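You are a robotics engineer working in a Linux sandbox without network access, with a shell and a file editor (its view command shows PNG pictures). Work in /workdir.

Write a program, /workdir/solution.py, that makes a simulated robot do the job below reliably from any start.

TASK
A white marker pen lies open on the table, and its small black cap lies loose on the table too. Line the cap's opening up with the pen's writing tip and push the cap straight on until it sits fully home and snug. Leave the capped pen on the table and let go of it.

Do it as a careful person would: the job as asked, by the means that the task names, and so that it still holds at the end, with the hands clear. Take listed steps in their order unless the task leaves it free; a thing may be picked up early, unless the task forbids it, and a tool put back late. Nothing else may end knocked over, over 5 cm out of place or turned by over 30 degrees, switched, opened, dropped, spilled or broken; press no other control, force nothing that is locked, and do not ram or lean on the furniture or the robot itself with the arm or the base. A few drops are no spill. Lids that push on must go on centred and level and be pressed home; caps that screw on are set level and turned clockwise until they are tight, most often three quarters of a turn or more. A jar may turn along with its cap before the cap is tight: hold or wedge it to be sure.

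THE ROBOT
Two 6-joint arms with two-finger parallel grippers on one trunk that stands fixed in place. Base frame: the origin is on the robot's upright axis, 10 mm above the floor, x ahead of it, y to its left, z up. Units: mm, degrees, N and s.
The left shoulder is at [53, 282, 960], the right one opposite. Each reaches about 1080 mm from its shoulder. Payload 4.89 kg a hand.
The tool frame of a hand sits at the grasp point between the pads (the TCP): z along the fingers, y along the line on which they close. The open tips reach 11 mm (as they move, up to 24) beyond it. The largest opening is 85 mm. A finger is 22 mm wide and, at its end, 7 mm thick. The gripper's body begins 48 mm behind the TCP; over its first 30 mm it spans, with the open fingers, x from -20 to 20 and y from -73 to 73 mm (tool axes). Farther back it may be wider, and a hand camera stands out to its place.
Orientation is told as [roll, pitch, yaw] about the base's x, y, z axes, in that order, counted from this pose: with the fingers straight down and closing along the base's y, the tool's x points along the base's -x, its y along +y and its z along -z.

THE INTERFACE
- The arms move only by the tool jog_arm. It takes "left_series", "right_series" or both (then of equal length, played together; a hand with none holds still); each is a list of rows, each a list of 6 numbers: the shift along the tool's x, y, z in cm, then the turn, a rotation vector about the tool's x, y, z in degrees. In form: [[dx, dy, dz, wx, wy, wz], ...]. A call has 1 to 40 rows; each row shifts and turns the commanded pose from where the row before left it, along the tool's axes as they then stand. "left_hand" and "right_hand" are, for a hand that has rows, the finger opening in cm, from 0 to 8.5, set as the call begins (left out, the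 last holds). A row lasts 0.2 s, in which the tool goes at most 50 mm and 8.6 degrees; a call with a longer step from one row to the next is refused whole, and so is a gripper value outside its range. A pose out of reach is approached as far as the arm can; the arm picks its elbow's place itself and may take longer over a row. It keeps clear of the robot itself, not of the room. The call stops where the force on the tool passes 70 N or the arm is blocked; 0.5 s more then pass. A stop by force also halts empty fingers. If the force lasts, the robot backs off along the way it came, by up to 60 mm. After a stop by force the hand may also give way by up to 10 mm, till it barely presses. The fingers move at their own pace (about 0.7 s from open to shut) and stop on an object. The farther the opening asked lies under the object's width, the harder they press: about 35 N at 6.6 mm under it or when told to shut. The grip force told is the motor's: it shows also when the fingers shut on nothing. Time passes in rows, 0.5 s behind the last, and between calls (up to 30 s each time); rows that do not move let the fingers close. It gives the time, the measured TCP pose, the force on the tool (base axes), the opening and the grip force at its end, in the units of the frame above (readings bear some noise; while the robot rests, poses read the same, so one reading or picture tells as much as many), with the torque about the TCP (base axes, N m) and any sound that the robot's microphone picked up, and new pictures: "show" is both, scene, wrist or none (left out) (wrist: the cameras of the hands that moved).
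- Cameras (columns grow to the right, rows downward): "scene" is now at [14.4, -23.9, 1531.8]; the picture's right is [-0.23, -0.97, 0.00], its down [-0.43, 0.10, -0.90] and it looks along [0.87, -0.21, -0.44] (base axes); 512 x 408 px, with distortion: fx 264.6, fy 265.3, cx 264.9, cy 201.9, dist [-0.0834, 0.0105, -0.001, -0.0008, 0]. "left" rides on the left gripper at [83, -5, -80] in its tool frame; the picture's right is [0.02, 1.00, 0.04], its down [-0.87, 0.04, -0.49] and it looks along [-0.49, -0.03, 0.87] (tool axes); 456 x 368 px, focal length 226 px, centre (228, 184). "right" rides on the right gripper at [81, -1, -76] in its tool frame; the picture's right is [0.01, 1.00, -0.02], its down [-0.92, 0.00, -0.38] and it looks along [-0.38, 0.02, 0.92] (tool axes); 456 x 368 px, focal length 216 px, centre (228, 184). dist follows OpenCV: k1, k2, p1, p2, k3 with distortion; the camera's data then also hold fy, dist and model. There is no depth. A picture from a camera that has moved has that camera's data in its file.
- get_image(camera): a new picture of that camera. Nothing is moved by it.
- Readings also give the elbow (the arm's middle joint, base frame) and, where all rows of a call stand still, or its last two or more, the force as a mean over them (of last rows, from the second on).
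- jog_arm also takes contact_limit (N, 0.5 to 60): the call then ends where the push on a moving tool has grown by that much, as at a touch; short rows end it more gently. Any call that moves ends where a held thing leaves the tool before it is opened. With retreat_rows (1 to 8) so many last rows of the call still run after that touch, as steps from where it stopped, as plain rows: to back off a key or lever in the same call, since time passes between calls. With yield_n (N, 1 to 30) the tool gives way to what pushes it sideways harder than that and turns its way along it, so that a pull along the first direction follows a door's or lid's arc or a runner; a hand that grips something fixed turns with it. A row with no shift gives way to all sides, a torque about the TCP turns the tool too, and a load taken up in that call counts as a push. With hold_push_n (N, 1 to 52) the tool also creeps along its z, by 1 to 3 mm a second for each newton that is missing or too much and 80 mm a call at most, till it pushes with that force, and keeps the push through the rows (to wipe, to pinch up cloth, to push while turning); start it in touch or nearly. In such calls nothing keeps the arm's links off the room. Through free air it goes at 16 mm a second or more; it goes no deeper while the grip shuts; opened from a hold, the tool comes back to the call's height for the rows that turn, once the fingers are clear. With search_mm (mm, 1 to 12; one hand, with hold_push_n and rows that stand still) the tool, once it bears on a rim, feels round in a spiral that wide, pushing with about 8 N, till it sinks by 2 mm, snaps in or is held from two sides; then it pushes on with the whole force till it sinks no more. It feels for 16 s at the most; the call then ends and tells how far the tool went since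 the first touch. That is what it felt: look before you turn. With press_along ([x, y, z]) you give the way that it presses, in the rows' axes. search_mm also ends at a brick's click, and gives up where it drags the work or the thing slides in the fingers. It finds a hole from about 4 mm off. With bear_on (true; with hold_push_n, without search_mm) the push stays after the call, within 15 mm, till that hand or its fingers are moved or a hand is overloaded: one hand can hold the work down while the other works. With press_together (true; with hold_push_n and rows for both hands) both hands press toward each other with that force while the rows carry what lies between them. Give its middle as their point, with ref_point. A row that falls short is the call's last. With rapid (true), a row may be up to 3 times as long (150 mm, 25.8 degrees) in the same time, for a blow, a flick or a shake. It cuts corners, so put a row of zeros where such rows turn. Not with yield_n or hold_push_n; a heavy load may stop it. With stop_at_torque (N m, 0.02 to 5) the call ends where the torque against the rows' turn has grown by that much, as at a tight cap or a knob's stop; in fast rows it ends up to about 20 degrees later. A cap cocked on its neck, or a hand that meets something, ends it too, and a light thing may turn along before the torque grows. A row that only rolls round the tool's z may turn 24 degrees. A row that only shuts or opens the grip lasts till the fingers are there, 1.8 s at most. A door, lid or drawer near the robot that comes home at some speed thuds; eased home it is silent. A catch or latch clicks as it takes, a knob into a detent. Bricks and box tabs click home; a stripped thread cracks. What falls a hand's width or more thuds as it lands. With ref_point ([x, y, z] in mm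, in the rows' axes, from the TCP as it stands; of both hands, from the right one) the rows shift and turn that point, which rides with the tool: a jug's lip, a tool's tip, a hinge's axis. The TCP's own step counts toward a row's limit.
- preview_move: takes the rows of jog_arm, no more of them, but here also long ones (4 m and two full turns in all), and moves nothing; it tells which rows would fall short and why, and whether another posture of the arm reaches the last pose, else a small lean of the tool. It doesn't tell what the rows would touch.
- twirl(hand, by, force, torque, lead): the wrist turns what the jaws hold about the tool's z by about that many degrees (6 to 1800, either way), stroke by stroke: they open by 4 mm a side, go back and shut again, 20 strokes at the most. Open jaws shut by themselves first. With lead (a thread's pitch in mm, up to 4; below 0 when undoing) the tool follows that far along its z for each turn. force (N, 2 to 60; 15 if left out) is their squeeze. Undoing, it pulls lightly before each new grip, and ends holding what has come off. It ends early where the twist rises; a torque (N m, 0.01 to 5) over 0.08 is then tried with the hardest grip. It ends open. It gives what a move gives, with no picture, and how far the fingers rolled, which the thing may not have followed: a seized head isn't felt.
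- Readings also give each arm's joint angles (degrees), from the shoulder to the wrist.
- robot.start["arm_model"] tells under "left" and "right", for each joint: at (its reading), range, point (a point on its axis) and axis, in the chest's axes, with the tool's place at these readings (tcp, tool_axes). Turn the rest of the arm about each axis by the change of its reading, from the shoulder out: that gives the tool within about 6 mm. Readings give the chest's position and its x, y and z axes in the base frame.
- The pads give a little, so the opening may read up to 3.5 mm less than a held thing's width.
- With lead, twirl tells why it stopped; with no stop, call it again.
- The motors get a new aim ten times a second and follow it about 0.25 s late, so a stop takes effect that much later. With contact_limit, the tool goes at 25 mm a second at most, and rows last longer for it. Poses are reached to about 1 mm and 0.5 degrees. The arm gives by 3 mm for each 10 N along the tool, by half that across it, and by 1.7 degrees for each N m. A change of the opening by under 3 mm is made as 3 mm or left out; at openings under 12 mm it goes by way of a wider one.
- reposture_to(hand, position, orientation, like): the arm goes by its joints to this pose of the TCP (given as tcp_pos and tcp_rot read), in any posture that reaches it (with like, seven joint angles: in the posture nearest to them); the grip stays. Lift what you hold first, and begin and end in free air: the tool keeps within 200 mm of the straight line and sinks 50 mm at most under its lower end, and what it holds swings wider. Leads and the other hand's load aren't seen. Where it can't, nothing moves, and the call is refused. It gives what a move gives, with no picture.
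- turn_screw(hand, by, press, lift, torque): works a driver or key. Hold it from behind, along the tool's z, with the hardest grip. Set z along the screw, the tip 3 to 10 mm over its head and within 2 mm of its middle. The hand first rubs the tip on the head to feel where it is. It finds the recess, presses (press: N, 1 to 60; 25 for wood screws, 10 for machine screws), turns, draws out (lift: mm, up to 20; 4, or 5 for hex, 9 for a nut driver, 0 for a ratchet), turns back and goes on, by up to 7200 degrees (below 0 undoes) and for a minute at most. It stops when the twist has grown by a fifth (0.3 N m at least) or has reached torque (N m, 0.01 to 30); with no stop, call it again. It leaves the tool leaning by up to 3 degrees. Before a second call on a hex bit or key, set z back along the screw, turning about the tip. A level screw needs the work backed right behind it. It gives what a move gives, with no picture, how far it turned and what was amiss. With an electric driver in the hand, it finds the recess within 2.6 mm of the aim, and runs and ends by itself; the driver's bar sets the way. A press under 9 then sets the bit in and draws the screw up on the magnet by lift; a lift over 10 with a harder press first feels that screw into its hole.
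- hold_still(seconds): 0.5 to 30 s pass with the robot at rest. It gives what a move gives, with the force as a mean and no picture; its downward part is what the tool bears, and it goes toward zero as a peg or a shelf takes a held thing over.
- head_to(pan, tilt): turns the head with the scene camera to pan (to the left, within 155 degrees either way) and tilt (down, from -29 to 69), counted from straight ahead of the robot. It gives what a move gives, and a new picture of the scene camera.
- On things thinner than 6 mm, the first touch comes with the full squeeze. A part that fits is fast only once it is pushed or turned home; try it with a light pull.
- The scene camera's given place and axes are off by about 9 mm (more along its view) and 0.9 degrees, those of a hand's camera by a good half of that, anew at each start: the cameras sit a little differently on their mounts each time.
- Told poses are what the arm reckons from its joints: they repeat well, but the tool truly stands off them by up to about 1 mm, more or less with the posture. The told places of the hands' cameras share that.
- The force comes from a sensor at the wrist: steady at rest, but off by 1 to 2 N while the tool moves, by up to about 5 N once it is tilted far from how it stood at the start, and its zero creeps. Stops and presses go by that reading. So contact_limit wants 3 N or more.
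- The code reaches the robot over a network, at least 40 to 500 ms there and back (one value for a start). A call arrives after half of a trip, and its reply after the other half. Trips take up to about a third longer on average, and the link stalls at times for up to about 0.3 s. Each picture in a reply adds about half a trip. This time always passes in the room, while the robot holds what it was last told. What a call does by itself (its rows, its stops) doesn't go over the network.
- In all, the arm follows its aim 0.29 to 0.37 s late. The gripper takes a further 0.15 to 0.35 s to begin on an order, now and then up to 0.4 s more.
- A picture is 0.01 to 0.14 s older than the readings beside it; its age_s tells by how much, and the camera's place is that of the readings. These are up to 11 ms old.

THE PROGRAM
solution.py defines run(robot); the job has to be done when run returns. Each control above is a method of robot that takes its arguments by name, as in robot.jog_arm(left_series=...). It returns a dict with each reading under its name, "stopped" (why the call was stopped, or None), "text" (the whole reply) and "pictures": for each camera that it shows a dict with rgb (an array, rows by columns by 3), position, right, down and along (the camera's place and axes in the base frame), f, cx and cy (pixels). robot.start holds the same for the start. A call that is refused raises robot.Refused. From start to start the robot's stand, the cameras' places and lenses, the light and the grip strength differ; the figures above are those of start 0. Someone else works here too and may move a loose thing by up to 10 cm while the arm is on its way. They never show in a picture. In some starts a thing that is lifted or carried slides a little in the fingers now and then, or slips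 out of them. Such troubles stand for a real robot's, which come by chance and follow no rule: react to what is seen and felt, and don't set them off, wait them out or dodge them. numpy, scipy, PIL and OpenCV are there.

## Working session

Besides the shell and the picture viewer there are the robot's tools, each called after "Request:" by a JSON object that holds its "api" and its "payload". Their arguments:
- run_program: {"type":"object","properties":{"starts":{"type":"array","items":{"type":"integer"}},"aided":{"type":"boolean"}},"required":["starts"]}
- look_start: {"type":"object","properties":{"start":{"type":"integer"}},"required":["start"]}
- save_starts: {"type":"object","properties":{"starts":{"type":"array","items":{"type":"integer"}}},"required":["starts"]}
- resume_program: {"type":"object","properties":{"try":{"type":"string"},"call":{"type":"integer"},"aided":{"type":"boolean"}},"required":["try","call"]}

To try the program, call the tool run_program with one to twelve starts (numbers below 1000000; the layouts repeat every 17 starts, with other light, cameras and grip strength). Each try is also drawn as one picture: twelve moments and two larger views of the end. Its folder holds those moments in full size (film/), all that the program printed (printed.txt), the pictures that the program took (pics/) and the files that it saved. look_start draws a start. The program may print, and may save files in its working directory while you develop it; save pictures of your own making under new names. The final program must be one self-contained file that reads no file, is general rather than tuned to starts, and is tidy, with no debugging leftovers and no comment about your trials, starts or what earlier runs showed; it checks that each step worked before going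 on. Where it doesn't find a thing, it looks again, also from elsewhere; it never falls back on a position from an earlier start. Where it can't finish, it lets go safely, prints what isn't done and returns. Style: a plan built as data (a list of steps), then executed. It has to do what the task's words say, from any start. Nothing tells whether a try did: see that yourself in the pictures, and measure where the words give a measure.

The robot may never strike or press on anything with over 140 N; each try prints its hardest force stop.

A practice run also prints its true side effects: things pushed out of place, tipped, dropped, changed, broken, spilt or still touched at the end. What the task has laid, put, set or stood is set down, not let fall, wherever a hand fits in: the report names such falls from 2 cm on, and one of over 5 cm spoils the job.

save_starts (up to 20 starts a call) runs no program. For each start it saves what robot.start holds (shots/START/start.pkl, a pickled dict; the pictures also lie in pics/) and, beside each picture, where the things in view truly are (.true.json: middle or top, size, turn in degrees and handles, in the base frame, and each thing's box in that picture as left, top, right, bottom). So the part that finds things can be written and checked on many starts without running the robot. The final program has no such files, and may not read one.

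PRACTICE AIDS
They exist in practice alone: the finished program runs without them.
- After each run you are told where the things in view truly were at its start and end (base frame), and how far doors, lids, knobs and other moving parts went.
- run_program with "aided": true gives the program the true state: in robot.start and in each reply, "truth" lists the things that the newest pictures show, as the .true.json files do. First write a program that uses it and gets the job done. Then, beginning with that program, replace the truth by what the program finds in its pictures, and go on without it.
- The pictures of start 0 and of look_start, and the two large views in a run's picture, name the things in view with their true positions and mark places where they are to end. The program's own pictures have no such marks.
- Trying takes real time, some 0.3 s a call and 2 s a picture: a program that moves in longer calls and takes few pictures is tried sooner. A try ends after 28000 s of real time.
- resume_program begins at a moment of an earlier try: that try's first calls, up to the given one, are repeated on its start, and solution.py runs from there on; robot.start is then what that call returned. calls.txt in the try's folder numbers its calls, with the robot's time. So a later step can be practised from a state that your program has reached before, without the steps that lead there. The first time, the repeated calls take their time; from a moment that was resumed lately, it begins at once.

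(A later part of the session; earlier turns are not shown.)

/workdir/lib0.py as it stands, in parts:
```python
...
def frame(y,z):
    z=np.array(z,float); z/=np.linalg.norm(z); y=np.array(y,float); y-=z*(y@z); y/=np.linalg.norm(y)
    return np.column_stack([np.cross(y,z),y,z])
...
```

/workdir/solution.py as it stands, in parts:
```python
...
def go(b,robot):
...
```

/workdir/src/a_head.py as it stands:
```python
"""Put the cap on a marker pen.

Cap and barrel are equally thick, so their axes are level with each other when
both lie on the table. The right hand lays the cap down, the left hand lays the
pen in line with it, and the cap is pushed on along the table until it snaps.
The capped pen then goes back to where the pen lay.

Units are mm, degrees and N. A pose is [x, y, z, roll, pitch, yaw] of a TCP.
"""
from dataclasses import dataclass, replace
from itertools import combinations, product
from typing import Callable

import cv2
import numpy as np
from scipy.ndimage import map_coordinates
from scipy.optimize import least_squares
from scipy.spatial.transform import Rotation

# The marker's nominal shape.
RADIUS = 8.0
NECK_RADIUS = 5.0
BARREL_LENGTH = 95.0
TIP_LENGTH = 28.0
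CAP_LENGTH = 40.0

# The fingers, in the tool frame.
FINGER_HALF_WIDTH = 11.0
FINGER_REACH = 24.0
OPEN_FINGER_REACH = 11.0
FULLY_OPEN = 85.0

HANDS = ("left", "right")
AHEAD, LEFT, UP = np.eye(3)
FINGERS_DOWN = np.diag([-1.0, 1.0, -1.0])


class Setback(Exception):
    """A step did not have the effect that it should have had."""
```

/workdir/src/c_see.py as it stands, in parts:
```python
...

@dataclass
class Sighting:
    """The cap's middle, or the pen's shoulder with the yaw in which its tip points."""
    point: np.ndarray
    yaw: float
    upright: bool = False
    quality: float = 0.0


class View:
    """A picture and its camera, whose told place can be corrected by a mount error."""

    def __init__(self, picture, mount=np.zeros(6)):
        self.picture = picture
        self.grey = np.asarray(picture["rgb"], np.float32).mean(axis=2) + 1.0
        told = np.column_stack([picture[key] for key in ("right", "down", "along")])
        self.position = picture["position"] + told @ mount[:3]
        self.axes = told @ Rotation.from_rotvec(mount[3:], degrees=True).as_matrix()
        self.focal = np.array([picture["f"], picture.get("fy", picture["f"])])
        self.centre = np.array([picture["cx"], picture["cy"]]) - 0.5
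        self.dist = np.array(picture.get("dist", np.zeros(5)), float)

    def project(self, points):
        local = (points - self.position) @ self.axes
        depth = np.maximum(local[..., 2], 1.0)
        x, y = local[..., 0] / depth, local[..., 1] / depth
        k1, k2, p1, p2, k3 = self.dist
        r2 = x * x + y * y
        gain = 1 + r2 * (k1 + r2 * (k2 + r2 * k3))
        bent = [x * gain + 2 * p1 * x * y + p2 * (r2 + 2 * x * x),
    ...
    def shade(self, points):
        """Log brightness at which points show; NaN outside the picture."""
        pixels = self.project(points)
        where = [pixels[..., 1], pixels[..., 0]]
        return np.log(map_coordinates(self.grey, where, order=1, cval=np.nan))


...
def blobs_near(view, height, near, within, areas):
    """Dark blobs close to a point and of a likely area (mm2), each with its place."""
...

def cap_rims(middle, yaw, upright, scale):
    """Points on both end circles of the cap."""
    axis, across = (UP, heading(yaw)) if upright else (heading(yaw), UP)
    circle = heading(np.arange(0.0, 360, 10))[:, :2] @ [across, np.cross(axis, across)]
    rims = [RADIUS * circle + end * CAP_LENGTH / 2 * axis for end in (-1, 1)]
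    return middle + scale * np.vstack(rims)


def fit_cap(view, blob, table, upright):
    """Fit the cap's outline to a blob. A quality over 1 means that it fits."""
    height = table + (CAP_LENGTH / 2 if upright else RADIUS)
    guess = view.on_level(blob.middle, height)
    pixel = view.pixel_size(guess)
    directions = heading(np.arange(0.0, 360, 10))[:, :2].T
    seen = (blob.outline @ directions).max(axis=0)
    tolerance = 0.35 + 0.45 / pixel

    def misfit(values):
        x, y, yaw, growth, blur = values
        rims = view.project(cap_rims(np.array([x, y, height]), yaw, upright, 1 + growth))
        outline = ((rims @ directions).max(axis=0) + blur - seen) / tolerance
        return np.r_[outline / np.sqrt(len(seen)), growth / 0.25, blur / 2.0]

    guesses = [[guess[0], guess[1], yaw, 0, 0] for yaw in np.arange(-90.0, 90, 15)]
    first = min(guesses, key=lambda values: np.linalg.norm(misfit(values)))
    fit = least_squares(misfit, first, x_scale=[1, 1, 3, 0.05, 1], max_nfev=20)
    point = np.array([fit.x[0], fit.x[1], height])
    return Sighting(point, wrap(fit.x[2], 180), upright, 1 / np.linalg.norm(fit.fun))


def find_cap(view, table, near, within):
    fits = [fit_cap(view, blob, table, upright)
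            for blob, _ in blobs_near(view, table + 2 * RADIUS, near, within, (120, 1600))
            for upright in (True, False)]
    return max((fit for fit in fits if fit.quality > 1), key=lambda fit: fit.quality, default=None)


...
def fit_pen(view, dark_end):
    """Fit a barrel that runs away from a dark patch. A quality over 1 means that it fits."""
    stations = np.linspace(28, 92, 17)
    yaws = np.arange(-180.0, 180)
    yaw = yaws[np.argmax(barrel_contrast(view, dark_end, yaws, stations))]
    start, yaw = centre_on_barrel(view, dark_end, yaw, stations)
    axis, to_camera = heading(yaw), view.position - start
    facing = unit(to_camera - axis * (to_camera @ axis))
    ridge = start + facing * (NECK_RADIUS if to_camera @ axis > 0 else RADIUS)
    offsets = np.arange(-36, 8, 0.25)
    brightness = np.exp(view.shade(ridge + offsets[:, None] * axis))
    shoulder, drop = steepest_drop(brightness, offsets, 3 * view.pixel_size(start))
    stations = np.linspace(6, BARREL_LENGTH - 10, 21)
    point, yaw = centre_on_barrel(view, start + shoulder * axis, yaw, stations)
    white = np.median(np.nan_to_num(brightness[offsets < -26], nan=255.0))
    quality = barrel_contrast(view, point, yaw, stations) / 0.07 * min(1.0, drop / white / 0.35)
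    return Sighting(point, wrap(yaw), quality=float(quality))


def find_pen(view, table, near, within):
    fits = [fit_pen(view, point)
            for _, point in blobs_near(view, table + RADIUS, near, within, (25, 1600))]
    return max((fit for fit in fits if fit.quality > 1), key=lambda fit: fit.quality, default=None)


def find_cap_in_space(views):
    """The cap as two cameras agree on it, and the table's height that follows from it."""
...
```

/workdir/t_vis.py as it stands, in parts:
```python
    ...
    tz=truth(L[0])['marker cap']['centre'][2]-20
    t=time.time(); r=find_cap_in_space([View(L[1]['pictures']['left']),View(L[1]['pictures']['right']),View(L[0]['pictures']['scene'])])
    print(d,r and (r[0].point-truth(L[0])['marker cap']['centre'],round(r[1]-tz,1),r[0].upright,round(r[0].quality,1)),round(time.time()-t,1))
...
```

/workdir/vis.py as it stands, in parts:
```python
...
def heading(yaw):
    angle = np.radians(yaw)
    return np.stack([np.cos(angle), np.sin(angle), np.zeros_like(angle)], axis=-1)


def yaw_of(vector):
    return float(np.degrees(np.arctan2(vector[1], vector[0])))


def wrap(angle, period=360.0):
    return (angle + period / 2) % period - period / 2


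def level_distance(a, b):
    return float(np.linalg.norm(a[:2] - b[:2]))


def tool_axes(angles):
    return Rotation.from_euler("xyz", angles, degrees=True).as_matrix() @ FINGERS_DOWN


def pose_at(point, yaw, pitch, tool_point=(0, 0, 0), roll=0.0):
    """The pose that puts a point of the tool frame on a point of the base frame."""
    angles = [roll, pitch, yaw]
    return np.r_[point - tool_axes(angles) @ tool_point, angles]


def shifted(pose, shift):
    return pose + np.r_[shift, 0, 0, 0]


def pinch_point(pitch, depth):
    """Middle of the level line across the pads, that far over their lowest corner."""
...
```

View /workdir/my/s1.png

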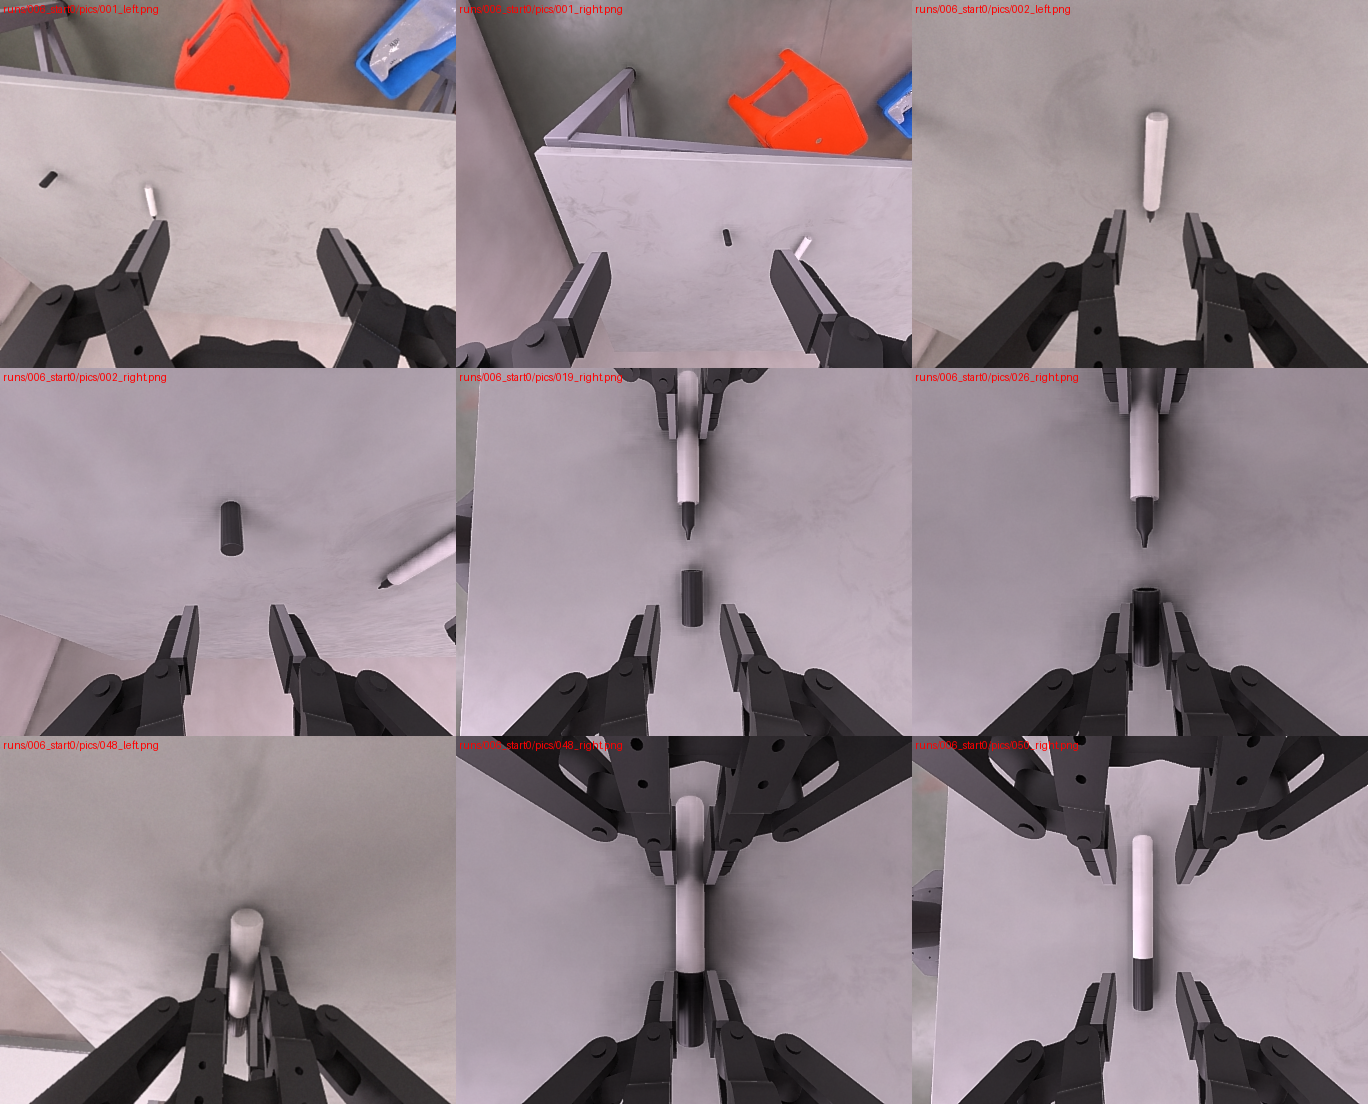

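```bash
cd /workdir && python - <<'EOF'
import re
s=open('src/a_head.py').read()
s=s[:s.index('# The marker')]+'''# The marker's nominal shape.
RADIUS = 8.0
NECK_RADIUS = 5.0
BARREL_LENGTH = 95.0
TIP_LENGTH = 28.0
CAP_LENGTH = 40.0

# The robot. Finger measures are in the tool frame.
AHEAD, LEFT, UP = np.eye(3)
FINGERS_DOWN = np.diag([-1.0, 1.0, -1.0])
FINGER_HALF_WIDTH = 11.0
FINGER_REACH = 24.0
OPEN_FINGER_REACH = 11.0
SHUT, AJAR, FULLY_OPEN = 0.0, 38.0, 85.0
LEFT_SHOULDER = np.array([53.0, 282.0, 960.0])
MOST_ROWS = 40

# How the work is done. A negative pitch leans the fingers forward.
WORK_YAW = -90.0        # the tip points to the right while the cap goes on
RUN_UP = 40.0           # from the cap's opening to the tip, as they are laid out
PEN_HOLD = 58.0         # the pen is held this far behind its shoulder
PINCH_DEPTH = 6.8       # a lying thing's axis is this far over the finger tips
CARRY_HEIGHT = 14.0
LOOK_DISTANCE = 190.0
CARRY_PITCH, PEN_PITCH, CAP_PITCH, UPRIGHT_PITCH = -24.0, -15.0, 22.0, -35.0
ATTEMPTS = 7


class Setback(Exception):
    """A step did not have the effect that it should have had."""


'''
s=s.replace("from dataclasses import dataclass, replace","from dataclasses import dataclass")
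open('src/a_head.py','w').write(s)

s=open('src/c_see.py').read()
s=s.replace(s[s.index('@dataclass\nclass Sighting'):s.index('        self.focal = ')],'''@dataclass
class Cap:
    """The cap's middle, and the yaw of its axis if it lies."""
    point: np.ndarray
    yaw: float
    upright: bool
    quality: float


@dataclass
class Pen:
    """The shoulder, where barrel and tip meet, and the yaw in which the tip points."""
    point: np.ndarray
    yaw: float
    capped: bool
    quality: float

    def ahead(self, distance):
        return self.point + np.multiply.outer(distance, heading(self.yaw))


class View:
    """A picture and its camera, which may sit off its told place to the right and down."""

    def __init__(self, picture, offset=(0.0, 0.0)):
        self.grey = np.asarray(picture["rgb"], np.float32).mean(axis=2) + 1.0
        self.axes = np.column_stack([picture[key] for key in ("right", "down", "along")])
        self.position = picture["position"] + self.axes[:, :2] @ offset
''')
s=s.replace("Sighting(point, wrap(fit.x[2], 180)","Cap(point, wrap(fit.x[2], 180)")
s=s.replace("    return Sighting(point, wrap(yaw), quality=float(quality))",
'''    beyond = np.array([point + along * heading(yaw) + aside * heading(yaw + 90)
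                       for along, aside in product((24, 28, 32), (-3, 3))])
    capped = np.median(np.exp(view.shade(beyond))) < 0.45 * white
    return Pen(point, wrap(yaw), bool(capped), float(quality))''')
s+='''def hollowness(view, cap, yaw):
    """How much darker than its rim the middle is, of the cap's end that faces a yaw."""
    end = cap.point + heading(yaw) * CAP_LENGTH / 2
    arc = heading(np.arange(30.0, 151, 20))[:, :2] @ [heading(yaw + 90), UP]
    rim = view.shade(end + 0.85 * RADIUS * arc)
    middle = view.shade(end + 0.25 * RADIUS * np.vstack([arc, -arc]))
    return float(np.nan_to_num(rim.mean() - middle.mean()))


'''
open('src/c_see.py','w').write(s)
EOF
cat > src/d_hand.py <<'EOF'
# ------------------------------------------------------------------ moving

def rows_between(start, goal, stride):
    """Rows for jog_arm that lead from one pose to another."""
    change = goal - start
    count = max(1.0, np.linalg.norm(change[:3]) / stride, np.linalg.norm(change[3:]) / 7.0)
    poses = np.linspace(start, goal, int(np.ceil(count)) + 1)
    rows = []
    for before, after in zip(poses, poses[1:]):
        axes = tool_axes(before[3:])
        turn = Rotation.from_matrix(axes.T @ tool_axes(after[3:])).as_rotvec(degrees=True)
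        rows.append(np.r_[(after - before)[:3] @ axes / 10, turn].tolist())
    return rows


class Hand:
    """One arm with its gripper and camera. Both hands share the readings and the sounds."""

    def __init__(self, robot, name, readings, sounds):
        self.robot, self.name, self.readings, self.sounds = robot, name, readings, sounds
        self.side = 1 if name == "left" else -1
        self.shoulder = LEFT_SHOULDER * (1, self.side, 1)
        self.rest_height = self.pose[2]
        self.holding = False
        picture, axes = readings["pictures"][name], tool_axes(self.pose[3:])
        self.lens = (picture["position"] - self.pose[:3]) @ axes
        self.gaze = picture["along"] @ axes
        self.camera_offset = np.zeros(2)
        self.calibrated = False

    @property
    def pose(self):
        return np.r_[self.readings[f"{self.name}_tcp_pos"], self.readings[f"{self.name}_tcp_rot"]]

    @property
    def force(self):
        return np.array(self.readings[f"{self.name}_force"])

    @property
    def pinch(self):
        """The point on a lying thing's axis that is between the pads."""
        pose = self.pose
        return pose[:3] + tool_axes(pose[3:]) @ pinch_point(pose[4], PINCH_DEPTH)

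    def outward(self, point):
        return yaw_of(point - self.shoulder)

    def jog(self, goal, stride=40.0, opening=None, **options):
        """Go toward a pose and come to rest. Tells why the hand stopped short, if it did."""
        rows = rows_between(self.pose, goal, stride) + 2 * [[0.0] * 6]
        if opening is not None:
            options[f"{self.name}_hand"] = opening / 10
        for first in range(0, len(rows), MOST_ROWS):
            series = {f"{self.name}_series": rows[first:first + MOST_ROWS]}
            reply = self.robot.jog_arm(**series, **options)
            self.readings.update(reply)
            self.sounds.extend(line for line in reply["text"].splitlines() if "heard" in line)
            if reply["stopped"]:
                return reply["stopped"]
        return None

    def move(self, goal, stride=40.0, opening=None):
        """Go to a pose through free air and make sure to be there."""
        stopped = self.jog(goal, stride, opening)
        if not stopped and np.abs(self.pose - goal).max() > 0.6:
            stopped = self.jog(goal, stride)
        if stopped or np.abs(self.pose - goal).max() > 3:
            raise Setback(f"the {self.name} hand did not arrive ({stopped or 'out of reach'})")

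    def nudge(self, shift, stride=4.0, **options):
        return self.jog(shifted(self.pose, shift), stride, **options)

    def feel(self, direction, distance, stride=1.2, force=3.5):
        """Go on until two light touches agree. Tells whether anything is there."""
        end = self.pose[:3] + direction * distance
        for touches in range(6):
            before = self.pose[:3]
            if not self.nudge(direction * ((end - before) @ direction), stride, contact_limit=force):
                return False
            if touches and np.linalg.norm(self.pose[:3] - before) < 1.5:
                return True
        return False

    def set_opening(self, opening):
        self.jog(self.pose, opening=opening)
        self.jog(self.pose)

    def check_hold(self):
        if not 1.4 * RADIUS < self.readings[f"{self.name}_finger_gap"] < 2.4 * RADIUS:
            raise Setback(f"the {self.name} hand has no proper hold")

    def grip(self):
        self.holding = True
        self.set_opening(SHUT)
        self.check_hold()

    def release(self):
        self.set_opening(AJAR)
        self.holding = False

    def lower_to_table(self, pose):
        """Come down on a pose at which the hand or its load all but touches the table."""
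        self.jog(shifted(pose, 5 * UP), stride=3.0, contact_limit=5.0)
        if not self.feel(-UP, self.pose[2] - pose[2] + 14):
            raise Setback(f"the {self.name} hand did not meet the table")

    def grasp_lying(self, point, yaw, pitch):
        """Take hold of something that lies on the table, as deep as the table allows."""
        pose = pose_at(point, yaw, pitch, pinch_point(pitch, PINCH_DEPTH))
        self.move(shifted(pose, 26 * UP), opening=AJAR)
        self.lower_to_table(pose)
        if self.pose[2] > pose[2] + 3:
            raise Setback(f"something is under the {self.name} hand's fingers")
        self.nudge(2 * UP)
        self.grip()

    def carry_to(self, pose):
        """Take what is held just over the table to a pose, set it down there and let go."""
        self.move(shifted(self.pose, CARRY_HEIGHT * UP), stride=7.0)
        self.check_hold()
        self.move(shifted(pose, CARRY_HEIGHT * UP), stride=20.0)
        self.check_hold()
        self.lower_to_table(pose)
        self.nudge(0.7 * UP)
        self.release()
        self.nudge(45 * UP, stride=15.0)

    def view(self):
        picture = self.robot.get_image(camera=self.name)["pictures"][self.name]
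        return View(picture, self.camera_offset)

    def look_at(self, point, yaw, pitch, distance=LOOK_DISTANCE):
        self.jog(pose_at(point, yaw, pitch, self.lens + distance * self.gaze), opening=FULLY_OPEN)
        return self.view()

    def stand_back(self, x=640.0, y=270.0, inward=20.0):
        """Go out of the other hand's way, to a place from which the camera sees the table."""
        pose = np.array([x, self.side * y, self.rest_height, 0.0, -28.0, -self.side * inward])
        self.jog(pose, opening=FULLY_OPEN)

    def locate(self, find, near):
        """Look at a thing from close by, searching from other sides if it isn't where it was."""
        stances = [(0, LOOK_DISTANCE), (0, 330.0), (-45, 280.0), (45, 280.0)]
        misses, stance = 0, stances[0]
        for _ in range(8):
            turn, distance = stance
            thing = find(self.look_at(near, self.outward(near) + turn, -12.0, distance), near, 260)
            if thing is None:
                misses += 1
                if misses == len(stances):
                    break
                stance = stances[misses]
            elif distance == LOOK_DISTANCE and level_distance(thing.point, near) < 20:
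                return thing
            else:
                near, stance = thing.point, (turn, LOOK_DISTANCE)
        raise Setback(f"the {self.name} camera does not find it")

    def calibrate(self, find, point):
        """Find the camera offset at which views of a thing from several sides agree."""
        equations, values = [], []
        for turn, pitch in ((0, -12.0), (-55, -20.0), (55, -20.0), (0, -12.0)):
            view = self.look_at(point, self.outward(point) + turn, pitch)
            thing = find(view, point, 60)
            if thing:
                across = view.axes[:2, :2].T
                equations.append(np.hstack([across, -np.eye(2)]))
                values.append(across @ thing.point[:2])
        if len(values) < 3:
            raise Setback(f"the {self.name} camera lost sight of it")
        equations, values = np.vstack(equations), np.hstack(values)
        solution = np.linalg.lstsq(equations, values, rcond=None)[0]
        if np.abs(equations @ solution - values).max() > 2.0:
            raise Setback(f"the {self.name} camera's views disagree")
        self.camera_offset = self.camera_offset + solution[2:]
        self.calibrated = True


EOF
cat > src/e_job.py <<'EOF'
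# --------------------------------------------------------------- the steps

def free_spot(wish, taken, clearance):
    """The point nearest to a wish, in easy reach of both hands, that is clear of some points."""
    def cost(spot):
        room = min(level_distance(spot, point) for point in taken)
        return level_distance(spot, wish) + 100 * max(0.0, clearance - room)

    grid = product(np.arange(740.0, 801, 10), np.arange(-170.0, -29, 10), [wish[2]])
    return min(map(np.array, grid), key=cost)


class Job:
    """What is known about table, pen and cap, and the actions that the plan is made of."""

    def __init__(self, robot):
        self.robot = robot
        self.sounds = []
        readings = dict(robot.start)
        self.left = Hand(robot, "left", readings, self.sounds)
        self.right = Hand(robot, "right", readings, self.sounds)
        self.table = None
        self.table_felt = False
        self.pen = self.cap = self.pen_home = None
        self.cap_fast = False

    def see_cap(self, view, near, within):
        return find_cap(view, self.table, near, within)

    def see_pen(self, view, near, within):
        return find_pen(view, self.table, near, within)

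    def pen_spine(self):
        return list(self.pen.ahead(np.linspace(-BARREL_LENGTH, TIP_LENGTH, 12)))

    def survey(self):
        """Find pen and cap roughly, from other places too if they don't show at first."""
        stations = [((640, 270, 20), 0), ((700, 200, 10), 15), ((560, 330, 35), -15),
                    ((700, 330, -15), 0)]
        for stance, pan in stations:
            views = []
            for hand in (self.left, self.right):
                hand.stand_back(*stance)
                views.append(hand.view())
            views.append(View(self.robot.head_to(pan=pan, tilt=40)["pictures"]["scene"]))
            if not self.table_felt:
                self.cap, self.table = find_cap_in_space(views) or (None, None)
                if self.cap is None:
                    continue
            pen = best_of(self.see_pen(view, self.cap.point, 500) for view in views)
            cap = best_of(self.see_cap(view, self.cap.point, 500) for view in views)
            if pen and (cap or pen.capped):
                self.pen, self.cap = pen, cap or self.cap
                return
        raise Setback("pen and cap are not both to be seen")

    def feel_table(self):
        spot = free_spot((self.cap.point + self.pen.point) / 2, [self.cap.point] + self.pen_spine(), 75)
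        spot[2] = self.table + 70
        corner = (FINGER_HALF_WIDTH, 0.0, FINGER_REACH)
        self.right.move(pose_at(spot, 0.0, PEN_PITCH, corner), opening=SHUT)
        if not self.right.feel(-UP, 140, stride=2.0):
            raise Setback("there is no table where it seemed to be")
        self.table = self.right.pose[2] + (tool_axes(self.right.pose[3:]) @ corner)[2]
        self.table_felt = True
        self.pen.point[2] = self.cap.point[2] = self.table + RADIUS
        self.right.nudge(70 * UP, stride=25.0)
        self.right.stand_back()

    def examine_pen(self):
        self.pen = self.left.locate(self.see_pen, self.pen.point)
        if not self.left.calibrated:
            self.left.calibrate(self.see_pen, self.pen.point)
        self.cap_fast = self.cap_fast and self.pen.capped
        self.left.stand_back()

    def examine_cap(self):
        self.cap = self.right.locate(self.see_cap, self.cap.point)
        if not self.right.calibrated:
            self.right.calibrate(self.see_cap, self.cap.point)
            self.cap = self.right.locate(self.see_cap, self.cap.point)

    def carry_cap(self, spot, turn=0.0):
        """Lay the cap crosswise on a spot: tipped over if it stands, else turned by an angle."""
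        hand = self.right
        if self.cap.upright:
            pinch = pinch_point(UPRIGHT_PITCH + 90, 11.5)
            pose = pose_at(self.cap.point + 4 * UP, 0.0, UPRIGHT_PITCH, pinch)
            hand.move(shifted(pose, 45 * UP), opening=AJAR + 8)
            if hand.jog(pose, stride=5.0, contact_limit=6.0):
                raise Setback("something is in the way beside the cap")
            hand.grip()
            hand.carry_to(pose_at(spot + 4 * UP, WORK_YAW, UPRIGHT_PITCH + 90, pinch))
        else:
            yaw = wrap(self.cap.yaw + turn / 2, 180) - turn / 2
            hand.grasp_lying(self.cap.point, yaw, PEN_PITCH)
            hand.carry_to(pose_at(spot, yaw + turn, PEN_PITCH, pinch_point(PEN_PITCH, PINCH_DEPTH)))
        self.cap = hand.locate(self.see_cap, spot)
        if not self.cap_lies_at(spot):
            raise Setback("the cap did not stay where it was laid")

    def cap_lies_at(self, spot):
        return (not self.cap.upright and level_distance(self.cap.point, spot) < 30
                and abs(wrap(self.cap.yaw - WORK_YAW, 180)) < 15)

    def lay_cap(self):
        spot = free_spot(self.cap.point, self.pen_spine(), 55)
        spot[2] = self.table + RADIUS
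        if not self.cap_lies_at(spot):
            self.carry_cap(spot, wrap(WORK_YAW - self.cap.yaw, 180))

    def opening_faces_left(self):
        """Look at both ends of the lying cap and tell whether the left one is the hollow one."""
        hollow = []
        for yaw in (WORK_YAW, -WORK_YAW):
            yaw += wrap(self.cap.yaw - yaw, 180)
            view = self.right.look_at(self.cap.point, yaw, UPRIGHT_PITCH, 160.0)
            hollow.append(hollowness(view, self.cap, yaw + 180))
        return hollow[0] > hollow[1]

    def turn_opening_left(self):
        if not self.opening_faces_left():
            self.carry_cap(self.cap.point, 180.0)
            if not self.opening_faces_left():
                raise Setback("the cap's opening does not show")
        self.right.stand_back()

    def pen_lies_at(self, point, yaw):
        return level_distance(self.pen.point, point) < 20 and abs(wrap(self.pen.yaw - yaw)) < 8

    def carry_pen(self, point, yaw):
        hand = self.left
        self.pen = hand.locate(self.see_pen, self.pen.point)
        if self.pen_lies_at(point, yaw):
            return
        ends = [(self.pen.point, self.pen.yaw), (point, yaw)]
        far_point, far_yaw = max(ends, key=lambda end: level_distance(end[0], hand.shoulder))
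        flip = 180 if abs(wrap(far_yaw - hand.outward(far_point))) > 90 else 0
        hold = 78.0 if level_distance(far_point, hand.shoulder) > 970 else 42.0
        hand.grasp_lying(self.pen.ahead(-hold), wrap(self.pen.yaw + flip), CARRY_PITCH)
        self.pen_home = self.pen_home or self.pen
        pinch = pinch_point(CARRY_PITCH, PINCH_DEPTH)
        hand.carry_to(pose_at(point - hold * heading(yaw), wrap(yaw + flip), CARRY_PITCH, pinch))
        self.pen = hand.locate(self.see_pen, point)
        if not self.pen_lies_at(point, yaw):
            raise Setback("the pen did not stay where it was laid")

    def lay_pen(self):
        if self.pen.capped:
            point = np.array([780.0, -40.0, self.table + RADIUS])
        else:
            point = self.cap.point - (CAP_LENGTH / 2 + RUN_UP + TIP_LENGTH) * heading(WORK_YAW)
        self.carry_pen(point, WORK_YAW)

    def hold_pen(self):
        self.left.grasp_lying(self.pen.ahead(-PEN_HOLD), self.pen.yaw, PEN_PITCH)
        self.pen.yaw = self.left.pose[5]
        self.pen.point = self.left.pinch + PEN_HOLD * heading(self.pen.yaw)

    def hold_cap(self):
        point, yaw = self.pen.ahead(CAP_LENGTH / 2), self.pen.yaw
        near = point if self.pen.capped else self.cap.point
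        cap = self.see_cap(self.right.look_at(near, WORK_YAW, CAP_PITCH), near, 25)
        if cap:
            point, yaw = cap.point, yaw + wrap(cap.yaw - yaw, 180)
        elif not self.pen.capped:
            raise Setback("the cap is no longer in front of the pen")
        point[2] = self.table + RADIUS
        self.right.grasp_lying(point, yaw, CAP_PITCH)

    def way_to_go(self):
        """How far the held cap's opening is from the held pen's shoulder."""
        between = (self.right.pinch - self.left.pinch) @ heading(self.pen.yaw)
        return between - PEN_HOLD - CAP_LENGTH / 2

    def line_up(self):
        aside = heading(self.pen.yaw + 90)
        for _ in range(4):
            miss = (self.left.pinch - self.right.pinch) @ aside
            if abs(miss) < 0.4 and abs(self.right.pose[5] - self.pen.yaw) < 0.5:
                break
            pitch = self.right.pose[4]
            self.right.jog(pose_at(self.right.pinch + miss * aside, self.pen.yaw, pitch,
                                   pinch_point(pitch, PINCH_DEPTH)), stride=4.0)
        self.right.check_hold()
        if abs((self.left.pinch - self.right.pinch) @ aside) > 1.5:
            raise Setback("the cap does not get in line with the pen")

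    def slide_on(self):
        self.sounds.clear()
        self.right.feel(-heading(self.pen.yaw), self.way_to_go() + 22, stride=2.5, force=6.0)
        self.left.check_hold()
        self.right.check_hold()
        missing = self.way_to_go()
        if abs(missing) > 6:
            self.right.nudge((TIP_LENGTH + RUN_UP - missing) * heading(self.pen.yaw))
            raise Setback(f"the cap stopped {missing:.0f} mm from the pen's shoulder")

    def squeeze(self, most_force, most_slip):
        """Push the hands toward each other until the cap snaps home, then ease off again."""
        axis = heading(self.pen.yaw)
        pushes = [(self.left, axis), (self.right, -axis)]

        def spacing():
            return (self.right.pose - self.left.pose)[:3] @ axis

        at_first, advance = spacing(), 0.0
        while advance < 36 and self.right.force @ axis < most_force:
            self.cap_fast = any("snap" in sound for sound in self.sounds)
            stopped = [hand.nudge(1.2 * direction) for hand, direction in pushes]
            advance += 1.2
            if self.cap_fast or any(stopped) or at_first - spacing() > most_slip:
                break
        self.cap_fast = any("snap" in sound for sound in self.sounds)
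        while advance > 0 and self.right.force @ axis > 3:
            ease = np.clip(0.1 * self.right.force @ axis, 0.8, 4.0)
            for hand, direction in pushes:
                hand.nudge(-ease * direction)
            advance -= ease

    def press_home(self):
        self.squeeze(most_force=52.0, most_slip=5.0)

    def tug_at_cap(self):
        """Try the cap with a light pull, and slide it on again if it gives."""
        axis, before = heading(self.pen.yaw), self.way_to_go()
        self.right.nudge(8 * axis, stride=2.0)
        self.cap_fast = self.right.force @ axis < -3 and self.way_to_go() < before + 2
        self.right.feel(-axis, 18, force=4.0)

    def release_both(self):
        for hand in (self.right, self.left):
            hand.release()
        for hand in (self.right, self.left):
            hand.nudge(50 * UP + 15 * hand.side * LEFT, stride=15.0)
        self.right.stand_back()

    def press_from_ends(self):
        """Where the cap is too stiff for the pads' friction, push on both ends instead.

        One open finger of the left hand backs the pen's rear end while the other
        keeps the barrel down; the shut right hand pushes on the cap's closed end.
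        """
        self.pen = self.left.locate(self.see_pen, self.pen.point)
        if not self.pen.capped or abs(wrap(self.pen.yaw - WORK_YAW)) > 25:
            raise Setback("pen and cap no longer lie as they did")
        axis = heading(self.pen.yaw)
        chock = pose_at(self.pen.ahead(-BARREL_LENGTH - 7) - 3 * UP, self.pen.yaw + 90, 0.0,
                        (0.0, FULLY_OPEN / 2, OPEN_FINGER_REACH), roll=-7.5)
        fist = pose_at(self.pen.ahead(CAP_LENGTH + 14), wrap(self.pen.yaw + 180), PEN_PITCH,
                       (-FINGER_HALF_WIDTH, 0.0, FINGER_REACH))
        self.left.move(shifted(chock, 25 * UP), opening=FULLY_OPEN)
        self.left.lower_to_table(chock)
        self.left.nudge(1.5 * UP)
        self.left.nudge(10 * axis, stride=2.0)
        self.left.nudge(-4.5 * UP)
        self.right.move(shifted(fist, 35 * UP), opening=SHUT)
        self.right.move(fist, stride=8.0)
        if self.right.feel(-axis, 30, force=5.0):
            self.squeeze(most_force=58.0, most_slip=8.0)
        for hand in (self.right, self.left):
            hand.nudge(3 * UP + 3 * hand.side * LEFT)
            hand.nudge(50 * UP, stride=15.0)
        self.right.stand_back()
        if not self.cap_fast:
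            raise Setback("the cap has not snapped home")

    def put_pen_back(self):
        home = self.pen_home or self.pen
        self.carry_pen(home.point, home.yaw)
        if not self.pen.capped:
            raise Setback("the cap does not show on the pen")

    def clear_hands(self):
        """Set down whatever is held, let go of it and take both hands away."""
        for hand in (self.right, self.left):
            if hand.holding:
                hand.feel(-UP, 50)
                hand.release()
        for hand in (self.right, self.left):
            if self.table is not None and hand.pose[2] < self.table + 90:
                hand.nudge((self.table + 90 - hand.pose[2]) * UP, stride=15.0)
            hand.stand_back()


# ---------------------------------------------------------------- the plan

@dataclass
class Step:
    name: str
    action: Callable
    needed: Callable = lambda job: True


def cap_off(job):
    return not job.pen.capped


def cap_loose(job):
    return not job.cap_fast


PLAN = [
    Step("find the pen and the cap", Job.survey),
    Step("feel the table's height", Job.feel_table, lambda job: not job.table_felt),
    Step("look closely at the pen", Job.examine_pen),
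    Step("look closely at the cap", Job.examine_cap, cap_off),
    Step("lay the cap on its side", Job.lay_cap, cap_off),
    Step("turn the cap's opening to the left", Job.turn_opening_left, cap_off),
    Step("lay the pen with its tip to the opening", Job.lay_pen, cap_loose),
    Step("hold the pen", Job.hold_pen, cap_loose),
    Step("take hold of the cap", Job.hold_cap, cap_loose),
    Step("line the opening up with the tip", Job.line_up, cap_loose),
    Step("slide the cap over the tip", Job.slide_on, cap_loose),
    Step("press the cap home", Job.press_home, cap_loose),
    Step("try whether the cap is fast", Job.tug_at_cap, cap_loose),
    Step("let go of pen and cap", Job.release_both, lambda job: job.left.holding),
    Step("press the cap home from both ends", Job.press_from_ends, cap_loose),
    Step("put the capped pen back in its place", Job.put_pen_back),
    Step("take the hands away", Job.clear_hands),
]


def execute(plan, job):
    """Go through the plan. Returns the steps that are left when one of them fails."""
    for index, step in enumerate(plan):
        try:
            if step.needed(job):
                step.action(job)
        except (Setback, job.robot.Refused) as trouble:
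            print(f"Could not {step.name}: {trouble}.")
            job.clear_hands()
            return plan[index:]
    return []


def run(robot):
    job = Job(robot)
    for _ in range(ATTEMPTS):
        left_over = execute(PLAN, job)
        if not left_over:
            print("Done: the cap is home and the pen lies on the table.")
            return
    print("Not done:", "; ".join(step.name for step in left_over[:-1]))
EOF
python - <<'EOF'
s=open('/workdir/src/c_see.py').read()
s=s.replace('''def cap_rims(''','''def best_of(fits):
    return max((fit for fit in fits if fit and fit.quality > 1),
               key=lambda fit: fit.quality, default=None)


def cap_rims(''')
s=s.replace('''    fits = [fit_cap(view, blob, table, upright)
            for blob, _ in blobs_near(view, table + 2 * RADIUS, near, within, (120, 1600))
            for upright in (True, False)]
    return max((fit for fit in fits if fit.quality > 1), key=lambda fit: fit.quality, default=None)
''','''    blobs = blobs_near(view, table + 2 * RADIUS, near, within, (120, 1600))
    return best_of(fit_cap(view, blob, table, upright)
                   for blob, _ in blobs for upright in (True, False))
''')
s=s.replace('''    fits = [fit_pen(view, point)
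            for _, point in blobs_near(view, table + RADIUS, near, within, (25, 1600))]
    return max((fit for fit in fits if fit.quality > 1), key=lambda fit: fit.quality, default=None)
''','''    blobs = blobs_near(view, table + RADIUS, near, within, (25, 1600))
    return best_of(fit_pen(view, point) for _, point in blobs)
''')
open('/workdir/src/c_see.py','w').write(s)
EOF
cat > dev_tail.py <<'EOF'


# ======== development wrapper
import pickle as _pk, time as _tm, traceback as _tb
np.set_printoptions(precision=1,suppress=True,linewidth=200)
_run=run
class _Spy:
    def __init__(s,r,f):
        s._r=r; s.start=r.start; s.Refused=r.Refused; s.log=[dict(r.start,tag='start',call='start')]; s.tag=''; s.f=f; s.job=None
    def __getattr__(s,n):
        fn=getattr(s._r,n)
        def call(**kw):
            o=fn(**kw); j=s.job
            s.log.append(dict(o,tag=s.tag,call=n,table=j and j.table,offs=j and {h.name:h.camera_offset.copy() for h in (j.left,j.right)}))
            h='left' if 'left_series' in kw or kw.get('camera')=='left' else 'right'
            ex=[l[:110] for l in o['text'].split('\n') if not l.startswith(('left_','right_','chest','head ','time','left joints','right joints'))]
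            T={t['name']:t for t in o.get('truth',[])}
            tr=' '.join(f"{k[7:]} {t['centre']} y{t['yaw']} t{t['tilt']}" for k,t in T.items())
            if len(T)==2: tr+=' D%.1f'%np.linalg.norm(np.array(T['marker pen']['centre'])-T['marker cap']['centre'])
            g=lambda k:o.get(h+'_'+k)
            print(len(s.log)-1,o.get('time_s'),n[:3],h[0],g('tcp_pos'),g('tcp_rot'),'F',g('force'),'g',g('finger_gap'),g('grasp_force'),'L' if 'contact_limit' in kw else '',[e[:22] if 'changed by as much' in e else e for e in ex] or '',tr.replace('.0',''),file=s.f)
            return o
        return call
def run(robot):
    with open('out.txt','w') as f:
        spy=_Spy(robot,f)
        def wrapstep(st):
            a=st.action
            def act(job):
                spy.job=job; spy.tag=a.__name__; print('==',st.name,file=f)
                try: a(job)
                except Exception as e: print('!!',repr(e),file=f); raise
                finally: print('   ->',job.table,job.pen,job.cap,job.left.camera_offset,job.right.camera_offset,job.cap_fast,file=f)
            st.action=act
        old=[st.action for st in PLAN]
        for st in PLAN: wrapstep(st)
        t=_tm.process_time()
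        try: _run(spy)
        finally:
            for st,a in zip(PLAN,old): st.action=a
            _pk.dump(spy.log,open('log.pkl','wb'))
            sn=[(o['tag'],round(float(np.linalg.norm(o['right_force'])))) for o in spy.log if 'heard' in o['text']]
            print('calls',len(spy.log),'cpu',round(_tm.process_time()-t),'heard',sn)
EOF
cat > build.py <<'EOF'
import sys,glob
s=''.join(open(f).read() for f in sorted(glob.glob('/workdir/src/*.py')))
open('/workdir/vis.py','w').write(s)
for f in sys.argv[1:]: s+='\n'+open('/workdir/'+f).read()
open('/workdir/solution.py','w').write(s)
compile(s,'solution.py','exec')
EOF
python build.py dev_tail.py && python -c "import solution"; wc -l vis.py
```

```text
876 vis.py
```

Request:
{"api": "run_program", "payload": {"starts": [0,4,6], "aided": true}}

```text
start 0: the program ran to its end; ended at 320 s after 160 calls; force stops 0; side effects: none; picture: runs/010_start0/film.png
truly, at the start (base frame, mm): marker pen middle [894.0, 56.0, 798.0], turned -95.0 degrees; marker cap middle [812.0, -149.0, 810.0], turned -159.0 degrees
truly, at the end (base frame, mm): marker pen middle [894.0, 57.0, 798.0], turned -95.0 degrees
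Done: the cap is home and the pen lies on the table.
calls 161 cpu 4 heard [('press_home', 23)]

start 4: the program ran to its end; ended at 262 s after 171 calls; force stops 0; side effects: none; picture: runs/010_start4/film.png
truly, at the start (base frame, mm): marker pen middle [862.0, -24.0, 808.0], turned -97.0 degrees; marker cap middle [787.0, -206.0, 820.0], turned -159.0 degrees
truly, at the end (base frame, mm): marker pen middle [862.0, -24.0, 808.0], turned -97.0 degrees; marker cap middle [787.0, -206.0, 820.0], turned -159.0 degrees
Could not look closely at the pen: the left camera does not find it.
Could not look closely at the pen: the left camera does not find it.
Could not look closely at the pen: the left camera does not find it.
Could not look closely at the pen: the left camera does not find it.
Could not look closely at the pen: the left camera does not find it.
Could not look closely at the pen: the left camera does not find it.
Could not look closely at the pen: the left camera does not find it.
Not done: look closely at the pen; look closely at the cap; lay the cap on its side; turn the cap's opening to the left; lay the pen with its tip to the opening; hold the pen; take hold of the cap; line the opening up with the tip; slide the cap over the tip; press the cap home; try whether the cap is fast; let go of pen and cap; press the cap home from both ends; put the capped pen back in its place
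calls 172 cpu 15 heard []

start 6: the program ran to its end; ended at 329 s after 175 calls; force stops 0; side effects: none; picture: runs/010_start6/film.png
truly, at the start (base frame, mm): marker pen middle [862.0, 108.0, 800.0], turned -93.0 degrees; marker cap middle [779.0, -84.0, 812.0], turned 159.0 degrees
truly, at the end (base frame, mm): marker pen middle [864.0, 119.0, 800.0], turned -93.0 degrees; marker cap middle [917.0, 116.0, 800.0], turned 87.0 degrees
Done: the cap is home and the pen lies on the table.
calls 176 cpu 3 heard [('press_home', 36)]
```

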